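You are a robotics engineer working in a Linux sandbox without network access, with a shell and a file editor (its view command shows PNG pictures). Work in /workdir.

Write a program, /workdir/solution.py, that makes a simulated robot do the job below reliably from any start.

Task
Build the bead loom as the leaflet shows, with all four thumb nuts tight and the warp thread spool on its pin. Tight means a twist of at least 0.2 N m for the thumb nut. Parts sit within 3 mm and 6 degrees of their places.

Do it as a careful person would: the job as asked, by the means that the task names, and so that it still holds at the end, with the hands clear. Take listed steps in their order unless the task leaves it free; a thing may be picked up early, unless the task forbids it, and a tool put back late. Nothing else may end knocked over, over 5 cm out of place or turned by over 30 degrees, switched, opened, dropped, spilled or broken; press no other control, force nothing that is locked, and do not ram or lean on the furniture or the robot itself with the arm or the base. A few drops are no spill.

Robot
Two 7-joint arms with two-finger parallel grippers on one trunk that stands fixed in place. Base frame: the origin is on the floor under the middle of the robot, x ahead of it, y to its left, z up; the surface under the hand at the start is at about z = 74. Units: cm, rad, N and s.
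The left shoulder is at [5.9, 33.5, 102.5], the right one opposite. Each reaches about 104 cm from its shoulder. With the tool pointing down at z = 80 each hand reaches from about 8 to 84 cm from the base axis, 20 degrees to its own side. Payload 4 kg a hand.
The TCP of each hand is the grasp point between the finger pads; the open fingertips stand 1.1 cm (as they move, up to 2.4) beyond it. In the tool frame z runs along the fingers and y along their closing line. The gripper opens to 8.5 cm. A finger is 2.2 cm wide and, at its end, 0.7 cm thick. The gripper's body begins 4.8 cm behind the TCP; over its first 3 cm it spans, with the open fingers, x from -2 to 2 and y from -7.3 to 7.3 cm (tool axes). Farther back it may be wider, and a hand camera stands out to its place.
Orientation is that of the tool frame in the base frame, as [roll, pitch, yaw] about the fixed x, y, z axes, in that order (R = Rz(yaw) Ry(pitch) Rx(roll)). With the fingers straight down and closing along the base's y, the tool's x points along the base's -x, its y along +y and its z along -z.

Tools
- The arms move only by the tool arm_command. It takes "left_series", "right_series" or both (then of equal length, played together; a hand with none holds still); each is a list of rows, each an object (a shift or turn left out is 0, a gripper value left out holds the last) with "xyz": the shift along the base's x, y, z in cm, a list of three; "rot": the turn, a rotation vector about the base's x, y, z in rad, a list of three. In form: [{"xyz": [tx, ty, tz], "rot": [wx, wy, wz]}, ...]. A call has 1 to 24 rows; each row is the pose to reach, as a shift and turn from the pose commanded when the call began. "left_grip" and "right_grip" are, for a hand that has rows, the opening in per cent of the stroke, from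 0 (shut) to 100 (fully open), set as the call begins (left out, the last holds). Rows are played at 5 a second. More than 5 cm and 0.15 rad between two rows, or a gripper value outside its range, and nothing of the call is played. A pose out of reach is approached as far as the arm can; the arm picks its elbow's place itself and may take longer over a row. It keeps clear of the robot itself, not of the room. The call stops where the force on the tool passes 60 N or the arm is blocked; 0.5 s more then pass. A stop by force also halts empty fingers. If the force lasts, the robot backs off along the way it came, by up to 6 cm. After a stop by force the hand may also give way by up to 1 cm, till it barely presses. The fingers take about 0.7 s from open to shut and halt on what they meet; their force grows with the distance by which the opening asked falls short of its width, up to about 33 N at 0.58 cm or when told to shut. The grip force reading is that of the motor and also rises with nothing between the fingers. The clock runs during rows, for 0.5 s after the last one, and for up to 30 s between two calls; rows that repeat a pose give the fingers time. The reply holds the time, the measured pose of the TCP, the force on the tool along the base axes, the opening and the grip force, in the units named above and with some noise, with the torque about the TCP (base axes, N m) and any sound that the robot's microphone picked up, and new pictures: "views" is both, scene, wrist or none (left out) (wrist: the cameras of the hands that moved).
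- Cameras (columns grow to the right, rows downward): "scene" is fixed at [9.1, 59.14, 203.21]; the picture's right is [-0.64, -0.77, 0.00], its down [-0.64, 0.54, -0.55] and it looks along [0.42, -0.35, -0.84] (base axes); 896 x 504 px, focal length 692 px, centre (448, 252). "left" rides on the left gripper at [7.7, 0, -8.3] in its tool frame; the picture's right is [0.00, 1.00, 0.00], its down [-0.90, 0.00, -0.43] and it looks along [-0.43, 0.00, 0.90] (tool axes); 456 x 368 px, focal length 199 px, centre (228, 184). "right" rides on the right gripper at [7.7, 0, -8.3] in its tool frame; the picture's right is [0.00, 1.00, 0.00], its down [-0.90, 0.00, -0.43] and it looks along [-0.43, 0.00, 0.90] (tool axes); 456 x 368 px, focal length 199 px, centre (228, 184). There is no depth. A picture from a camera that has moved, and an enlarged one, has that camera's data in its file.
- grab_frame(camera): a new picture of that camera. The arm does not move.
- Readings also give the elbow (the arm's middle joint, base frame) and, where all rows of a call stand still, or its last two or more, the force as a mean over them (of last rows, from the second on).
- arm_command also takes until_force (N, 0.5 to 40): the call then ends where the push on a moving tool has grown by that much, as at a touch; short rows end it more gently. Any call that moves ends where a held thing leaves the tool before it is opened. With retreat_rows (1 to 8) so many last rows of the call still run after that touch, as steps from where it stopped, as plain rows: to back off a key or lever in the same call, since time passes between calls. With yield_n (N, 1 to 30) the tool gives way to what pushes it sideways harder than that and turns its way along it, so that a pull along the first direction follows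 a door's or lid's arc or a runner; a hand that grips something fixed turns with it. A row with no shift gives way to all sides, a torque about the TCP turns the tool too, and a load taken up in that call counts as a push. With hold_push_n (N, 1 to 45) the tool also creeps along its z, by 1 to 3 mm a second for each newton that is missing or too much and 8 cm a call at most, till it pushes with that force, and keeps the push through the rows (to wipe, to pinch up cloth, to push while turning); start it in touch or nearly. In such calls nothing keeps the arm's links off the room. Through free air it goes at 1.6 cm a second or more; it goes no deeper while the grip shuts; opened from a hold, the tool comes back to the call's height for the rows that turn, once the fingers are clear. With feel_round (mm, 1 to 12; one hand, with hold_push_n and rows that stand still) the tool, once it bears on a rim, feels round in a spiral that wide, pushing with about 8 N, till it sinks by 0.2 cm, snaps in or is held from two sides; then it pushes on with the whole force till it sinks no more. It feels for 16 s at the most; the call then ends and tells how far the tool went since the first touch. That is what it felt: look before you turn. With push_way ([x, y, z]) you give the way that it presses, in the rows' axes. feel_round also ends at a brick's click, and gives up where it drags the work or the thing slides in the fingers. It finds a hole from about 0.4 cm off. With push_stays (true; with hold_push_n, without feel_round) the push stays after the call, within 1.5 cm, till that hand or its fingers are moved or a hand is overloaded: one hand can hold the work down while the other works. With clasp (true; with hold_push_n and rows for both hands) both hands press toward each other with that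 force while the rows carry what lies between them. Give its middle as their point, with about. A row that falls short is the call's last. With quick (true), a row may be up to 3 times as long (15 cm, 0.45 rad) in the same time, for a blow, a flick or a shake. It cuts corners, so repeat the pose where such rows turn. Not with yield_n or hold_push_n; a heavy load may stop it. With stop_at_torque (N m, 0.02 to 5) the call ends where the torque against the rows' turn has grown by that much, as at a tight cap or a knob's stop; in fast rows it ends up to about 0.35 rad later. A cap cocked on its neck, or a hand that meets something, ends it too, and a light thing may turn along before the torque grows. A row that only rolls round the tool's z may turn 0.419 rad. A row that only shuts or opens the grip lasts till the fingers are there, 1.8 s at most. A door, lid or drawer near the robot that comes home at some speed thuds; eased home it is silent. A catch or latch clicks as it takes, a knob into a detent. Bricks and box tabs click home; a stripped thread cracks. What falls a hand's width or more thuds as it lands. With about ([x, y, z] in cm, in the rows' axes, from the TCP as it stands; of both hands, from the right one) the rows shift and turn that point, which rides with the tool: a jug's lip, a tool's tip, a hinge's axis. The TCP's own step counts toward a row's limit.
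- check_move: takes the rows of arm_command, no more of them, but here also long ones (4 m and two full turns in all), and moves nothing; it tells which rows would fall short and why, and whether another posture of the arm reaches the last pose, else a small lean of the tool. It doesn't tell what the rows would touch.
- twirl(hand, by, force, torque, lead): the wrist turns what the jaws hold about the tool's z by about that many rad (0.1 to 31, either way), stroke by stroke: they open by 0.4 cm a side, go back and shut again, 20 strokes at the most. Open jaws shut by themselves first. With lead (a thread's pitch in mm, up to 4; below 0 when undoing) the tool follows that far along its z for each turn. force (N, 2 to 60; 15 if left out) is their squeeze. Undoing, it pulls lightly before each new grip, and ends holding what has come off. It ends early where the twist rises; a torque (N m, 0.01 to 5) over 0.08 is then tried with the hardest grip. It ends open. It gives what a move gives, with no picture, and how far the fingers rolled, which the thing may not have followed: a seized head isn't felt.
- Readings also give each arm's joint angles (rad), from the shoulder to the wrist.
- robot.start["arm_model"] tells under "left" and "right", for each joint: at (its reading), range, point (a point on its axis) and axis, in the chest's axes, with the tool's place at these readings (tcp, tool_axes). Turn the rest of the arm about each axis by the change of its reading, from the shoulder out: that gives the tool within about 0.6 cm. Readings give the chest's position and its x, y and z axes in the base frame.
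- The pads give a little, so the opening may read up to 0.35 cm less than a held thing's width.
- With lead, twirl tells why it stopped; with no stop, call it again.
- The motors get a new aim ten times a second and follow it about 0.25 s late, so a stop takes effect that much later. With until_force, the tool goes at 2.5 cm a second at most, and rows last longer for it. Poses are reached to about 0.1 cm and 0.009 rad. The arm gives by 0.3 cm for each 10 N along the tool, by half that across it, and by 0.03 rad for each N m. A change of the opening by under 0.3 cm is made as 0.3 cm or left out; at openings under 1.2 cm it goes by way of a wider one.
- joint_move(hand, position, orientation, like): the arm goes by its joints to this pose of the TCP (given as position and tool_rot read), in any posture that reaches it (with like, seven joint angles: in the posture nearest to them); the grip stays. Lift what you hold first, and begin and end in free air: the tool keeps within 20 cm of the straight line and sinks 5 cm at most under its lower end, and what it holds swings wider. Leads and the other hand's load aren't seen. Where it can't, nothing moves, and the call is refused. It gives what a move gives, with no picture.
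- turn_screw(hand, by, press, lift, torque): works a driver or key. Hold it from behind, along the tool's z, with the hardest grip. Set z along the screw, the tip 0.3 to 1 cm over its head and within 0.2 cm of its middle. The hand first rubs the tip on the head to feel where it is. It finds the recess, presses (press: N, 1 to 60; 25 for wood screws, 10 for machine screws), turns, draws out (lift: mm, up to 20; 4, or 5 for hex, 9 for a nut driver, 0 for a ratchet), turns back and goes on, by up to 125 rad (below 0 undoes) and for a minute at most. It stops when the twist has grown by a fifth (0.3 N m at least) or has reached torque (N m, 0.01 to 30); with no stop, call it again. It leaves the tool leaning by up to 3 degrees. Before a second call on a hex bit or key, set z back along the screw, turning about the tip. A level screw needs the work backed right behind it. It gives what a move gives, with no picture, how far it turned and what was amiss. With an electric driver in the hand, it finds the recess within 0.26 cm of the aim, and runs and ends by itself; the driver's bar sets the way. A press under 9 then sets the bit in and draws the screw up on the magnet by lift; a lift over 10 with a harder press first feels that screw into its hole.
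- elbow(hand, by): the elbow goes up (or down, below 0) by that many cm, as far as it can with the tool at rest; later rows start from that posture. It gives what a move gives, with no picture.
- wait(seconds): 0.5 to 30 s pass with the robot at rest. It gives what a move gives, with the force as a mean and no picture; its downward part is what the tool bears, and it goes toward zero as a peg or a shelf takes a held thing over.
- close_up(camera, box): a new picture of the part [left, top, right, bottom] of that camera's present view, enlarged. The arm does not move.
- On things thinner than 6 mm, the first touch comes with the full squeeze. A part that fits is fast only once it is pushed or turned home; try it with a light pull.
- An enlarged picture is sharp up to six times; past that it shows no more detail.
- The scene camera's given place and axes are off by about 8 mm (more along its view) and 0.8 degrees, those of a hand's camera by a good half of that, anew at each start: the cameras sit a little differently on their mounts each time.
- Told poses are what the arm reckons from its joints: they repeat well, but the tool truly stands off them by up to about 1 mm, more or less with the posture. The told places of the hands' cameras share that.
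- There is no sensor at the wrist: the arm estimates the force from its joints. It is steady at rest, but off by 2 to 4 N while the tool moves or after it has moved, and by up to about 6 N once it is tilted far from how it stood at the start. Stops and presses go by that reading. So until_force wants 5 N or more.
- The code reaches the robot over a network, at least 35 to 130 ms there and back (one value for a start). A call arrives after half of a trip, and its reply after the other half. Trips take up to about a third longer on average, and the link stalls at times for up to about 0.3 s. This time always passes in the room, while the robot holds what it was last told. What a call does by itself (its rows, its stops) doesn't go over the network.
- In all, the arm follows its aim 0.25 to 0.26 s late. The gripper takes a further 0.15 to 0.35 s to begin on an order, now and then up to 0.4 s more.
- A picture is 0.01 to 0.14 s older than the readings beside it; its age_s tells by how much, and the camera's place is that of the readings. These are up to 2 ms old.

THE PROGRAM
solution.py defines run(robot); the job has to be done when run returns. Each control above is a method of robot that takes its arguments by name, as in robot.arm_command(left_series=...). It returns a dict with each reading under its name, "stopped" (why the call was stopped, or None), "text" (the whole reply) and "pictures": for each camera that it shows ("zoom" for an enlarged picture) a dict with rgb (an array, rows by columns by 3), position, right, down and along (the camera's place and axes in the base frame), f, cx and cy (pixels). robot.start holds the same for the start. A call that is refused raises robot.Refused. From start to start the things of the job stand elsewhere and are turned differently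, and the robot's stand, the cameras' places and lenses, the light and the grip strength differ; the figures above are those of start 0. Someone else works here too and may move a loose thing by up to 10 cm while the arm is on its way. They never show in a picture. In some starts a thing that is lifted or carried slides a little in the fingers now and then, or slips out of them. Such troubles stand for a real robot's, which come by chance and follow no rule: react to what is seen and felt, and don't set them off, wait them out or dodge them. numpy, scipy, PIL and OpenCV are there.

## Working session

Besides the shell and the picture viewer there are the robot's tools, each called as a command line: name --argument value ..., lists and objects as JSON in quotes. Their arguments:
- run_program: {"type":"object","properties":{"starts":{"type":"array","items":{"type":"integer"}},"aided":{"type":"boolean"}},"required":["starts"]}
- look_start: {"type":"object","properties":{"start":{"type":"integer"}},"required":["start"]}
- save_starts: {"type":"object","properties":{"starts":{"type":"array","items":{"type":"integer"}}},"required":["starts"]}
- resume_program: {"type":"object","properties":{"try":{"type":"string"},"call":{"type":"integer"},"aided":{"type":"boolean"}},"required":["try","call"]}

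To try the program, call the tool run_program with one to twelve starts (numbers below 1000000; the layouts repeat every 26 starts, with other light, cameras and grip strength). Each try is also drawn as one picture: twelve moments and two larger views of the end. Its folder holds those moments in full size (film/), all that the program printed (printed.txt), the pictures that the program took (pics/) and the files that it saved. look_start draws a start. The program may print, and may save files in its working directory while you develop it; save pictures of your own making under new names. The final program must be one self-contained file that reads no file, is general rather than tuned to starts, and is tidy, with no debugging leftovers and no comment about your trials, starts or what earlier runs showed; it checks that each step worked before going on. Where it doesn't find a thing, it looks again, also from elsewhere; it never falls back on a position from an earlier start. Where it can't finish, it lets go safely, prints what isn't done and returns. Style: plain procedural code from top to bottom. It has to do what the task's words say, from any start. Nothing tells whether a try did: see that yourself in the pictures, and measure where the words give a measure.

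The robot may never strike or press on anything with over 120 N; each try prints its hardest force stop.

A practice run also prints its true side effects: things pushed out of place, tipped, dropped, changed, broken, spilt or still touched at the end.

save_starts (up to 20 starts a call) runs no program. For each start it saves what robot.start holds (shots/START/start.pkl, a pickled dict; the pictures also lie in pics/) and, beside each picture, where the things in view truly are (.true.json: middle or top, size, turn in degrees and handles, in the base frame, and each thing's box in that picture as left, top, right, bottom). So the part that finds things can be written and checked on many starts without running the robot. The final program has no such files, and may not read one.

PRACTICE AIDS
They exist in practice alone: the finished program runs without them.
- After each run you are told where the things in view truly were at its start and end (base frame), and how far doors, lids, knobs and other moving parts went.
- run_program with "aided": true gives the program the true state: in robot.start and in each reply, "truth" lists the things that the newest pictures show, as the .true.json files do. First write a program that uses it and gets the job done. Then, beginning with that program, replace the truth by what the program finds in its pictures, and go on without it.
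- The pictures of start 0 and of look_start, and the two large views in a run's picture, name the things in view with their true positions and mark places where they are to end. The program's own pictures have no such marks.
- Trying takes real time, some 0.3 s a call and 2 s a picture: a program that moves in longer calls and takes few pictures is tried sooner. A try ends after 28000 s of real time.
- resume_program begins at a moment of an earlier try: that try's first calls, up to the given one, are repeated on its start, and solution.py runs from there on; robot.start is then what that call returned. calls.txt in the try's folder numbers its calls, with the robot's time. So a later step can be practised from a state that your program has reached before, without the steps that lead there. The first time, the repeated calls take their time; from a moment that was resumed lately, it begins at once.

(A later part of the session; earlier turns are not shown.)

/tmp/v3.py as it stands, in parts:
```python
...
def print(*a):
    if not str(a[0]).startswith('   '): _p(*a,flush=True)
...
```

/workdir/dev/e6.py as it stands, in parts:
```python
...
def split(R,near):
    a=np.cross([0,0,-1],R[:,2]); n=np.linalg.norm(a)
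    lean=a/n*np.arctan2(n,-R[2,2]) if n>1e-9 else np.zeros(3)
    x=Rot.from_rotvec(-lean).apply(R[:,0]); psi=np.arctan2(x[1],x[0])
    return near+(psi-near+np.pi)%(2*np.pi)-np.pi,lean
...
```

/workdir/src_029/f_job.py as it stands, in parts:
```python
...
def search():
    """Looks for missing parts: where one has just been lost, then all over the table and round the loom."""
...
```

```bash
cd /workdir; grep -n "fit nut" runs/029_start1016/log.txt | head -3; awk '/fit nut/{f=1} f' runs/029_start1016/log.txt | cut -c1-190 | head -90
```

```text
153:[325 678] fit nut left cost 0.00 [51.111  9.258 74.8  ] -> [69.397 12.929] 4.35 3.55
181:[417 1128] fit nut left cost 0.00 [49.238 15.64  74.8  ] -> [69.04   4.112] 4.35 3.55
193:[438 1163] fit nut left cost 0.00 [53.   5.  74.8] -> [69.075  4.116] 4.35 3.55
[325 678] fit nut left cost 0.00 [51.111  9.258 74.8  ] -> [69.397 12.929] 4.35 3.55
[328 682]    seen nut 0.89 [51.065  9.259 74.8  ] [-0.046  0.001 -0.   ]
[332 691]    grip left nut 2.56 [ 0.008  0.041 -0.014] [ 0.001 -0.002  0.   ] [0.319, 0.833, -0.269, 1.613, 0.298, 0.738, -0.162]
[335 698]    held 0.36 0.93 [-0.005  0.361] -0.036 [0.039 0.064 0.059] w 2.56
[335 698]    SLID
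[337 700]    held 0.93 0.93 [-0.003 -0.049] -0.078 [0.039 0.055 0.05 ] w 2.56
[337 700]    loom 0.82 0.83 0.82 [0.064 0.037] -0.0005 [0.009 0.009]
[339 702]    held 0.93 0.93 [-0.003 -0.042] -0.080 [0.039 0.054 0.045] w 2.56
[339 702]    loom 0.78 0.79 0.78 [0.004 0.007] 0.0004 [0.008 0.008]
[341 704]    miss [ 0.017 -0.009] [0.004 0.    0.   ]
[342 706]    touched 0.93 [ 0.017 -0.069]
[343 710]    rolled 0.80 [ 0.097 -0.189] -0.17 [-0.2 -3.7  5.6]
[344 715]    rolled 0.69 [-0.023 -0.159] -2.41 [-2.3 -1.6  5.2]
[347 718]    pull test -0.10
[348 778]    twirl [69.37 13.05 84.04] 83.81  [([69.4, 13.0, 82.1], -42.0)]
[351 851]    twirl [69.38 12.98 83.79] 83.81  [([69.4, 13.0, 81.8], 60.0)]
[354 877]    twirl [69.37 13.04 83.76] 83.81 the twist at the wrist rose to the torque asked for [([69.4, 13.0, 81.8], -126.0)]
[360 904]    hard stroke 21.0 0.18 [([69.4, 13.0, 81.8], -131.0)]
[367 932]    hard stroke 20.4 0.20 [([69.4, 13.0, 81.8], -134.0)]
[374 961]    hard stroke 21.0 0.22 [([69.4, 13.0, 81.8], -136.0)]
[381 990]    hard stroke 20.6 0.24 [([69.4, 13.0, 81.8], -138.0)]
[388 1018]    hard stroke 21.2 0.26 [([69.4, 13.0, 81.8], -140.0)]
[395 1046]    hard stroke 20.9 0.28 [([69.4, 13.0, 81.8], -141.0)]
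[402 1075]    hard stroke 21.1 0.30 [([69.4, 13.0, 81.8], -143.0)]
[409 1104]    hard stroke 21.2 0.32 [([69.4, 13.0, 81.8], -144.0)]
[412 1122]    twirl [69.38 13.02 83.92] 83.81 the twist at the wrist rose to the torque asked for [([69.4, 13.0, 81.8], -144.0)]
[417 1128]    loom 0.88 0.88 0.88 [ 0.127 -0.026] -0.0041 [0.011 0.008]
[417 1128]    seated 0.87 [-0.066  0.021  0.012] [ 0. -0.  0.]
[417 1128] fit nut left cost 0.00 [49.238 15.64  74.8  ] -> [69.04   4.112] 4.35 3.55
[420 1133]    seen nut 0.86 [49.255 15.623 74.8  ] [ 0.017 -0.018 -0.   ]
[424 1141]    grip left nut 2.6 [0.008 0.064 0.026] [ 0.001 -0.005 -0.002] [0.323, 0.75, -0.087, 1.775, 0.101, 0.625, -0.115]
[427 1147]    held 0.25 0.91 [-0.005  0.351] -0.132 [0.039 0.052 0.047] w 2.6
[427 1147]    SLID
[429 1149]    held 0.93 0.93 [-0.002 -0.014] 0.002 [0.039 0.055 0.051] w 2.6
[429 1149]    loom 0.88 0.89 0.88 [-0.002 -0.019] 0.0018 [0.01  0.006]
[431 1151]    held 0.93 0.93 [-0.001 -0.003] 0.003 [0.039 0.055 0.051] w 2.6
[431 1151]    loom 0.86 0.86 0.86 [-0.003 -0.004] 0.0006 [0.009 0.005]
[431 1151] Trying again: the nut has slid in the fingers.
[434 1155]    held 0.93 0.93 [-0.002 -0.011] -0.015 [0.039 0.052 0.045] w 2.6
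[436 1160]    put [-0.009 -0.028  0.364] 2.6 [0.538, 0.866, 0.148, 1.499, -0.351, 0.805, -1.37]
[438 1163] fit nut left cost 0.00 [53.   5.  74.8] -> [69.075  4.116] 4.35 3.55
[441 1169]    seen nut 0.84 [53.033  5.055 74.8  ] [ 0.033  0.055 -0.   ]
[445 1177]    grip left nut 2.6 [-0.029  0.017  0.006] [-0.    -0.002 -0.003] [0.435, 0.881, -0.176, 1.464, 0.187, 0.813, 0.0]
[448 1184]    held 0.38 0.93 [-0.006  0.294] -0.136 [0.039 0.055 0.052] w 2.6
[448 1184]    SLID
[450 1186]    held 0.93 0.93 [-0.001  0.013] -0.006 [0.039 0.053 0.045] w 2.6
[450 1186]    loom 0.91 0.91 0.91 [0.004 0.007] -0.0003 [0.01  0.006]
[452 1188]    held 0.93 0.93 [-0.001 -0.001] 0.013 [0.039 0.056 0.055] w 2.6
[452 1188]    loom 0.90 0.90 0.90 [-0.006  0.004] 0.0001 [0.01  0.005]
[452 1188] Trying again: the nut has slid in the fingers.
[455 1192]    held 0.90 0.93 [-0.002 -0.002] -0.018 [0.039 0.054 0.047] w 2.6
[457 1197]    put [-0.024 -0.061  0.264] 2.6 [0.52, 0.864, 0.115, 1.501, -0.314, 0.794, -1.389]
[459 1200] fit nut left cost 0.00 [53.   5.  74.8] -> [69.062  4.114] 4.35 3.55
[462 1206]    seen nut 0.90 [53.032  5.112 74.8  ] [ 0.032  0.112 -0.   ]
[466 1216]    grip left nut 2.56 [0.032 0.029 0.016] [ 0.004  0.002 -0.001] [0.424, 0.881, -0.195, 1.47, 0.211, 0.808, -0.051]
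[469 1222]    held 0.35 0.88 [-0.006  0.278] -0.127 [0.039 0.056 0.053] w 2.56
[469 1222]    SLID
[471 1224]    held 0.93 0.93 [-0.002 -0.001] -0.004 [0.039 0.054 0.051] w 2.56
[471 1224]    loom 0.89 0.88 0.89 [0.02  0.019] 0.0004 [0.01  0.006]
[473 1226]    held 0.88 0.91 [-0.001  0.016] 0.004 [0.039 0.057 0.05 ] w 2.56
[473 1226]    loom 0.89 0.89 0.89 [-0.005 -0.008] 0.0005 [0.01  0.005]
[473 1226] Trying again: the nut has slid in the fingers.
[476 1231]    held 0.93 0.93 [-0.002 -0.008] -0.018 [0.039 0.055 0.052] w 2.56
[478 1235]    put [ 0.022 -0.058  0.343] 2.56 [0.506, 0.869, 0.084, 1.484, -0.262, 0.808, -1.442]
[480 1238] fit nut left cost 0.00 [53.   5.  74.8] -> [69.056  4.133] 4.35 3.55
[483 1244]    seen nut 0.81 [53.085  5.037 74.8  ] [0.085 0.037 0.   ]
[487 1253]    grip left nut 2.6 [-0.005  0.001 -0.004] [-0.001 -0.001 -0.001] [0.398, 0.892, -0.241, 1.459, 0.257, 0.824, -0.044]
[490 1259]    held 0.23 0.93 [-0.007  0.357] -0.136 [0.039 0.052 0.05 ] w 2.6
[490 1259]    SLID
[492 1261]    held 0.90 0.90 [-0.003 -0.007] -0.011 [0.039 0.051 0.046] w 2.6
[492 1261]    loom 0.89 0.89 0.89 [-0.001 -0.022] -0.0000 [0.01  0.006]
[494 1264]    held 0.93 0.93 [-0.    -0.001] -0.011 [0.039 0.052 0.046] w 2.56
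[494 1264]    loom 0.89 0.88 0.89 [-0.004  0.002] 0.0002 [0.01  0.005]
[494 1264] Trying again: the nut has slid in the fingers.
[497 1268]    held 0.93 0.91 [-0.003 -0.03 ] -0.028 [0.039 0.053 0.046] w 2.56
[499 1272]    put [ 0.009 -0.077  0.37 ] 2.56 [0.476, 0.867, 0.045, 1.487, -0.248, 0.798, -1.443]
[501 1275] fit nut left cost 0.00 [53.   5.  74.8] -> [69.076  4.128] 4.35 3.55
[504 1282]    seen nut 0.83 [53.033  5.036 74.8  ] [ 0.033  0.036 -0.   ]
[508 1290]    grip left nut 2.6 [ 0.044  0.062 -0.054] [-0.     0.003 -0.001] [0.389, 0.89, -0.258, 1.468, 0.276, 0.817, -0.086]
[511 1297]    held 0.44 0.93 [-0.005  0.27 ] -0.099 [0.039 0.061 0.061] w 2.6
[511 1297]    SLID
[513 1299]    held 0.93 0.93 [-0.003 -0.012] -0.026 [0.039 0.056 0.049] w 2.6
[513 1299]    loom 0.88 0.88 0.88 [0.016 0.036] -0.0004 [0.01  0.006]
[515 1301]    held 0.93 0.93 [-0.001 -0.001] -0.009 [0.039 0.061 0.056] w 2.6
[515 1301]    loom 0.87 0.87 0.87 [-0.003 -0.008] 0.0007 [0.01  0.005]
[515 1301] Trying again: the nut has slid in the fingers.
[518 1305]    held 0.93 0.93 [-0.001 -0.007] -0.037 [0.039 0.057 0.05 ] w 2.6
[520 1310]    put [ 0.03  -0.1    0.227] 2.6 [0.499, 0.864, 0.04, 1.491, -0.182, 0.785, -1.513]
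[522 1312] fit nut left cost 0.00 [53.   5.  74.8] -> [69.049  4.143] 4.35 3.55
[525 1318]    seen nut 0.79 [53.027  5.194 74.8  ] [ 0.027  0.194 -0.   ]
```

```bash
cd /workdir && grep -n -E "fit |Trying|relay|SOUND|found|rests|stray|slide|gone" runs/029_start1012/log.txt | cut -c1-210 | head -60
```

```text
3:[24 57]    found [('side', 0.97), ('side', 0.96), ('rail', 0.99), ('rail', 0.99), ('roller', 0.97), ('roller', 0.94), ('bridge', 0.93), ('bridge', 0.67), ('spool', 0.51), ('nut', 0.91), ('nut', 0.88), ('nut',
6:[43 134] fit side left cost 0.00 [53.664 49.158 76.   ] -> [61.255 13.682] 3.4000000000000004 2.6
10:[56 167] Trying again: the side has slipped out of the fingers.
12:[76 216]    strays side [(array([61.4, 12.8, 83.9]), 0.782), (array([61.3, 11.5, 83.6]), 0.772)]
13:[76 216]    stray side [61.31  12.394 83.882] 0.98 0.00 -1.57
14:[76 216] relay left side [61.31  12.394 83.882] -> [39. 29.] cost 11.2 False 7.746856367245203e-05 7.746856367245203e-05
18:[99 273]    found side [39.036 29.005 76.   ] 0.96 0
20:[109 301]    rests side [39.017 28.995 76.   ] 0.97 0 1.57
21:[109 301] fit side left cost 0.45 [67.382 59.389 76.   ] -> [61.285 13.555] 3.4000000000000004 2.6
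33:[130 341] fit side left cost 0.45 [39.017 28.995 76.   ] -> [52.285 13.534] 3.4000000000000004 2.6
45:[153 385] fit roller left cost 1.35 [ 66.162 -20.416  75.269] -> [56.914 25.993] 4.2 3.4
57:[174 420] fit roller right cost 0.00 [ 71.144 -31.97   75.269] -> [56.756  1.048] 4.2 3.4
69:[196 459] fit bridge left cost 0.00 [44.899 -8.946 75.675] -> [56.808 22.867] 3.2 2.4
81:[218 499] fit bridge right cost 0.00 [ 42.285 -22.208  75.675] -> [56.792  4.372] 3.2 2.4
85:[231 531]    SOUND ['heard: thud']
86:[232 532] Trying again: the bridge has slipped out of the fingers.
88:[240 548]    found bridge [ 42.236 -21.99   75.675] 0.80 0
90:[250 569]    rests bridge [ 42.236 -21.98   75.675] 0.89 0 2.56
91:[250 569] fit bridge left cost 0.00 [ 42.236 -21.98   75.675] -> [56.807  4.559] 3.2 2.4
103:[272 605] fit rail left cost 0.00 [57.848 34.518 74.6  ] -> [61.319 13.476] 3.4000000000000004 2.6
106:[280 620] Trying again: the fingers didn't get hold of the rail.
108:[289 638]    found rail [66.77  38.894 74.6  ] 0.99 0
110:[299 661]    rests rail [66.756 38.871 74.6  ] 0.99 0 0.06
111:[299 661] fit rail left cost 0.45 [66.756 38.871 74.6  ] -> [61.314 13.573] 3.4000000000000004 2.6
124:[322 698] fit rail left cost 0.45 [62.525 42.378 74.6  ] -> [52.308 13.518] 3.4000000000000004 2.6
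136:[343 734] fit nut left cost 0.00 [44.141 17.112 74.8  ] -> [61.366 17.989] 4.35 3.55
160:[414 1099] fit nut left cost 0.00 [38.003  9.367 74.8  ] -> [61.239  9.146] 4.35 3.55
163:[423 1117]    SOUND ['heard: thud, thud, thud']
164:[423 1117] Trying again: the nut has slipped out of the fingers.
166:[441 1153]    strays nut [(array([56.7,  1.1, 76.9]), 0.116), (array([54.5,  2.1, 82.3]), 0.092)]
168:[477 1227]    strays nut [(array([56.4,  1.3, 81. ]), 0.058), (array([56.9,  1.6, 81. ]), 0.056)]
169:[477 1227] fit nut left cost 0.00 [ 49.894 -15.137  74.8  ] -> [61.227  9.152] 4.35 3.55
193:[548 1601] fit nut left cost 0.00 [69.089  2.389 74.8  ] -> [52.294 18.137] 4.35 3.55
196:[557 1619] Trying again: the nut has slipped out of the fingers.
198:[566 1640]    found nut [74.726 -0.697 75.162] 0.86 0.92
200:[576 1661]    rests nut [74.721 -0.553 74.8  ] 0.93 0 -2.72
201:[586 1684]    strays nut [(array([60.5, 18. , 82.7]), 0.19), (array([60.6,  9.4, 82.6]), 0.188)]
203:[623 1764]    strays nut [(array([59.6, 21.5, 78.9]), 0.158), (array([59.8, 21.4, 79.1]), 0.129)]
204:[623 1764] relay right nut [74.71  -0.548 74.8  ] -> [67. -9.] cost 0.9 False 0 0
208:[638 1800] fit nut right cost 0.00 [67.  -9.  74.8] -> [52.284 18.225] 4.35 3.55
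233:[745 2242]    strays nut [(array([59.5, 21.5, 79. ]), 0.09), (array([59.4, 21.4, 78.5]), 0.064)]
235:[779 2315]    strays nut [(array([57. ,  1.3, 81.1]), 0.082), (array([55.7,  1.3, 80.9]), 0.058)]
237:[815 2392]    strays nut [(array([59.4,  6.1, 79.4]), 0.071), (array([60.5, 18. , 82.5]), 0.068)]
239:[849 2466]    strays nut [(array([59.3, 21.2, 79.3]), 0.08), (array([60.5,  8.9, 82.6]), 0.079)]
241:[883 2537]    strays nut [(array([60.3, 17.6, 82.9]), 0.076), (array([60.5, 18.1, 82.9]), 0.075)]
243:[919 2613]    strays nut [(array([60.6, 18.1, 82.5]), 0.048), (array([56.5,  0.4, 80.1]), 0.044)]
245:[953 2687]    strays nut [(array([60.5,  9.1, 82.9]), 0.081), (array([60.4, 17.8, 82.8]), 0.072)]
247:[989 2760]    strays nut [(array([53.9,  1. , 76.3]), 0.035), (array([54. ,  0. , 78.2]), 0.034)]
249:[1025 2837]    strays nut [(array([56.5,  1.3, 80.9]), 0.048), (array([59.3, 21.6, 79.4]), 0.034)]
251:[1059 2911]    strays nut [(array([60.5, 17.7, 82.7]), 0.06), (array([60.5, 17.8, 83. ]), 0.04)]
253:[1095 2986]    strays nut [(array([59.4, 21.3, 78.7]), 0.072), (array([57.9,  0.1, 79.6]), 0.066)]
255:[1129 3058]    strays nut [(array([59.3, 21.5, 79.7]), 0.072), (array([59.2, 21.3, 79.9]), 0.065)]
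257:[1163 3131]    strays nut [(array([60.4, 17.6, 82.7]), 0.117), (array([57.4,  0.4, 79.2]), 0.109)]
259:[1197 3203]    strays nut [(array([60.5, 17.3, 82.7]), 0.047), (array([60.6, 17.9, 82.6]), 0.024)]
261:[1233 3277]    strays nut [(array([60.3, 18.1, 82.8]), 0.079), (array([59.4, 21.4, 79.4]), 0.049)]
263:[1267 3349]    strays nut [(array([60.5, 17.8, 82.8]), 0.115), (array([57.6,  1.4, 80.8]), 0.065)]
265:[1301 3420]    strays nut [(array([55.6,  0.2, 80.4]), 0.1), (array([60.5,  8.9, 83. ]), 0.093)]
267:[1337 3496]    strays nut [(array([59.5, 21.3, 79.1]), 0.076), (array([54.3,  0.5, 80.7]), 0.063)]
```

```bash
cd /workdir && cat > /tmp/h1.py <<'EOF'
import re,glob,numpy as np,sys
for f in sorted(glob.glob('/workdir/runs/%s_*/log.txt'%sys.argv[1])):
    kind=None; first=False; out={}; m=[]
    for l in open(f):
        if ' mount ' in l: m.append(l.split('mount')[1].strip())
        g=re.search(r'grip (\w+) (\w+)',l)
        if g: kind=g.group(2)+'/'+g.group(1)[0]; first=True
        g=re.search(r'held (\S+) (\S+) \[\s*(\S+)\s+(\S+)\s*\] (\S+)',l)
        if g and first:
            first=False; out.setdefault(kind,[]).append([float(g.group(i)) for i in (1,2,4,5)])
    print(f.split('/')[-2],m)
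    print('    ',' | '.join('%s %.2f %.2f z%.2f t%.2f'%(k,*np.median(v,0)) for k,v in out.items()))
EOF
python3 /tmp/h1.py 029; grep -c SLID runs/029*/log.txt; grep -h Trying runs/029*/log.txt | sed 's/.*Trying again: //' | sort | uniq -c
```

```text
029_start1002 ['left [ 0.249 -0.134  0.09 ] [-0.003  0.003 -0.009]', 'right [ 0.502 -0.281 -0.611] [-0.003  0.005 -0.003]']
     side/l 0.89 0.90 z0.10 t-0.01 | roller/r 0.92 0.96 z0.06 t0.02 | roller/l 0.93 0.96 z0.11 t0.01 | bridge/l 0.65 0.65 z0.22 t-0.01 | rail/l 0.97 0.97 z0.12 t-0.01 | nut/l 0.91 0.92 z0.07 t-0.07 | spool/r 0.87 0.89 z0.07 t-0.03
029_start1005 ['left [0.483 0.205 0.774] [ 0.006 -0.002  0.001]', 'right [ 0.136  0.247 -1.152] [0.002 0.002 0.006]']
     side/l 0.85 0.86 z0.05 t-0.00 | roller/r 0.89 0.88 z-0.06 t-0.01 | roller/l 0.94 0.93 z-0.00 t0.01 | bridge/r 0.76 0.78 z0.22 t-0.03 | rail/l 0.95 0.95 z0.08 t-0.01 | nut/l 0.93 0.92 z0.04 t-0.04 | spool/r 0.83 0.84 z0.04 t-0.03
029_start1010 ['left [-0.191 -0.01  -0.583] [ 0.003  0.01  -0.006]', 'right [ 0.15   0.013 -0.035] [ 0.007 -0.008  0.008]']
     nut/r 0.59 0.58 z-0.04 t-0.02 | nut/l 0.85 0.84 z0.01 t-0.07 | side/l 0.84 0.86 z0.13 t-0.01 | roller/r 0.90 0.87 z0.04 t-0.02 | bridge/r 0.69 0.72 z0.23 t-0.04 | rail/l 0.96 0.96 z0.07 t-0.01 | spool/l 0.79 0.84 z0.04 t-0.03
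029_start1011 ['left [-0.008 -0.161  0.18 ] [-0.001  0.002  0.001]', 'right [-0.234 -0.176 -0.916] [-0.003 -0.006  0.001]']
     side/l 0.91 0.90 z0.07 t-0.01 | roller/r 0.92 0.91 z-0.04 t-0.00 | roller/l 0.87 0.92 z0.05 t0.03 | bridge/l 0.62 0.51 z0.12 t-0.02 | bridge/r 0.74 0.72 z0.09 t-0.02 | rail/l 0.97 0.97 z0.09 t-0.01 | nut/l 0.93 0.92 z0.00 t-0.04 | spool/r 0.83 0.84 z0.10 t-0.01
029_start1012 ['left [-0.304  0.178  0.527] [-0.005  0.005  0.004]', 'right [ 0.211 -0.318 -0.249] [-0.     0.017  0.002]']
     side/l 0.93 0.94 z0.01 t0.00 | roller/l 0.93 0.93 z0.09 t0.01 | roller/r 0.90 0.94 z0.04 t0.01 | bridge/l 0.67 0.63 z0.17 t0.03 | rail/l 0.96 0.96 z0.05 t0.00 | nut/l 0.92 0.90 z-0.00 t-0.03 | nut/r 0.87 0.91 z0.14 t0.02
029_start1013 ['left [ 0.56   0.585 -0.012] [ 0.008 -0.009  0.008]', 'right [-0.364 -0.117  0.417] [ 0.001 -0.005 -0.002]']
     side/l 0.94 0.96 z-0.00 t0.01 | roller/r 0.52 0.54 z-0.13 t0.05 | roller/l 0.95 0.96 z-0.01 t0.02 | bridge/l 0.66 0.69 z0.06 t0.03 | bridge/r 0.49 0.53 z0.08 t-0.01 | rail/r 0.97 0.97 z0.02 t0.00 | rail/l 0.96 0.97 z0.01 t0.00 | nut/l 0.86 0.88 z-0.03 t-0.01 | nut/r 0.90 0.88 z0.03 t0.00 | spool/r 0.86 0.85 z0.08 t-0.03
029_start1014 ['left [ 0.132 -0.248 -0.392] [ 0.004  0.005 -0.007]', 'right [-0.014  0.461 -0.151] [-0.003  0.002 -0.004]']
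     nut/l 0.89 0.89 z-0.08 t-0.06 | side/l 0.94 0.94 z-0.00 t0.00 | roller/r 0.94 0.93 z0.00 t0.01 | roller/l 0.89 0.91 z-0.00 t0.03 | bridge/r 0.69 0.72 z0.13 t0.00 | rail/l 0.96 0.96 z-0.02 t0.00 | nut/r 0.90 0.92 z0.06 t-0.04 | spool/r 0.79 0.87 z0.20 t-0.02
029_start1015 ['left [0.042 0.313 1.003] [ 0.005  0.004 -0.002]', 'right [ 0.136  0.105 -0.693] [0.008 0.001 0.001]']
     side/l 0.93 0.95 z-0.13 t0.00 | roller/r 0.90 0.94 z-0.01 t0.02 | roller/l 0.68 0.94 z0.26 t-0.06 | bridge/r 0.66 0.66 z0.13 t0.01 | rail/l 0.93 0.96 z-0.13 t0.00 | nut/l 0.92 0.91 z-0.06 t-0.02 | spool/r 0.85 0.83 z-0.02 t-0.03
029_start1016 ['left [-0.328  0.815  0.837] [-0.005 -0.008  0.001]', 'right [0.477 0.122 0.15 ] [ 0.009 -0.004 -0.004]']
     side/l 0.73 0.91 z0.37 t-0.04 | roller/l 0.64 0.86 z0.00 t0.08 | roller/r 0.92 0.92 z0.01 t0.01 | bridge/l 0.60 0.74 z-0.03 t0.19 | bridge/r 0.53 0.53 z0.06 t0.06 | rail/l 0.74 0.91 z0.30 t0.02 | nut/l 0.32 0.93 z0.31 t-0.12
029_start1017 ['left [ 0.155  0.164 -0.37 ] [-0.003  0.006 -0.001]', 'right [ 0.022 -0.504  0.468] [-0.009  0.001  0.002]']
     side/l 0.94 0.93 z-0.02 t0.01 | roller/r 0.94 0.94 z0.01 t-0.00 | bridge/l 0.66 0.68 z-0.02 t0.04 | bridge/r 0.61 0.59 z0.10 t0.01 | rail/l 0.95 0.96 z0.00 t0.00 | nut/l 0.89 0.88 z-0.07 t-0.03 | nut/r 0.86 0.86 z0.05 t0.01 | spool/r 0.83 0.86 z0.07 t-0.03
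029_start1018 ['left [-0.229 -0.139  0.054] [-0.002  0.007  0.002]', 'right [-0.07  -0.263  0.022] [-0.002 -0.009  0.001]']
     nut/r 0.60 0.60 z0.02 t-0.04 | side/l 0.88 0.93 z0.14 t-0.02 | roller/l 0.87 0.91 z-0.05 t0.04 | roller/r 0.94 0.95 z-0.00 t0.02 | bridge/l 0.79 0.81 z-0.08 t0.08 | bridge/r 0.50 0.44 z0.26 t-0.02 | rail/l 0.96 0.96 z0.17 t-0.01 | nut/l 0.86 0.90 z0.07 t-0.07 | spool/r 0.67 0.69 z-0.18 t-0.05
029_start122 ['left [-0.403  0.291 -0.486] [0.004 0.001 0.008]', 'right [-0.165 -0.276  1.57 ] [-0.002  0.003 -0.002]']
     side/l 0.85 0.91 z-0.26 t0.00 | roller/r 0.90 0.94 z0.05 t0.03 | bridge/r 0.69 0.74 z0.12 t0.01 | rail/l 0.95 0.94 z-0.02 t0.01 | nut/r 0.84 0.86 z0.08 t-0.02 | nut/l 0.60 0.90 z-0.32 t-0.03 | spool/r 0.74 0.74 z0.07 t-0.04
runs/029_start1002/log.txt:0
runs/029_start1005/log.txt:0
runs/029_start1010/log.txt:0
runs/029_start1011/log.txt:0
runs/029_start1012/log.txt:0
runs/029_start1013/log.txt:0
runs/029_start1014/log.txt:0
runs/029_start1015/log.txt:1
runs/029_start1016/log.txt:25
runs/029_start1017/log.txt:0
runs/029_start1018/log.txt:0
runs/029_start122/log.txt:1
      2 the bridge has slipped out of the fingers.
      2 the fingers didn't get hold of the nut.
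      1 the fingers didn't get hold of the rail.
      2 the fingers didn't get hold of the roller.
     18 the nut has slid in the fingers.
      3 the nut has slipped out of the fingers.
      1 the rail doesn't go in.
     18 the right arm didn't get to where it was sent.
      1 the roller has slipped out of the fingers.
      1 the roller isn't in its seat.
      1 the side has slipped out of the fingers.
```

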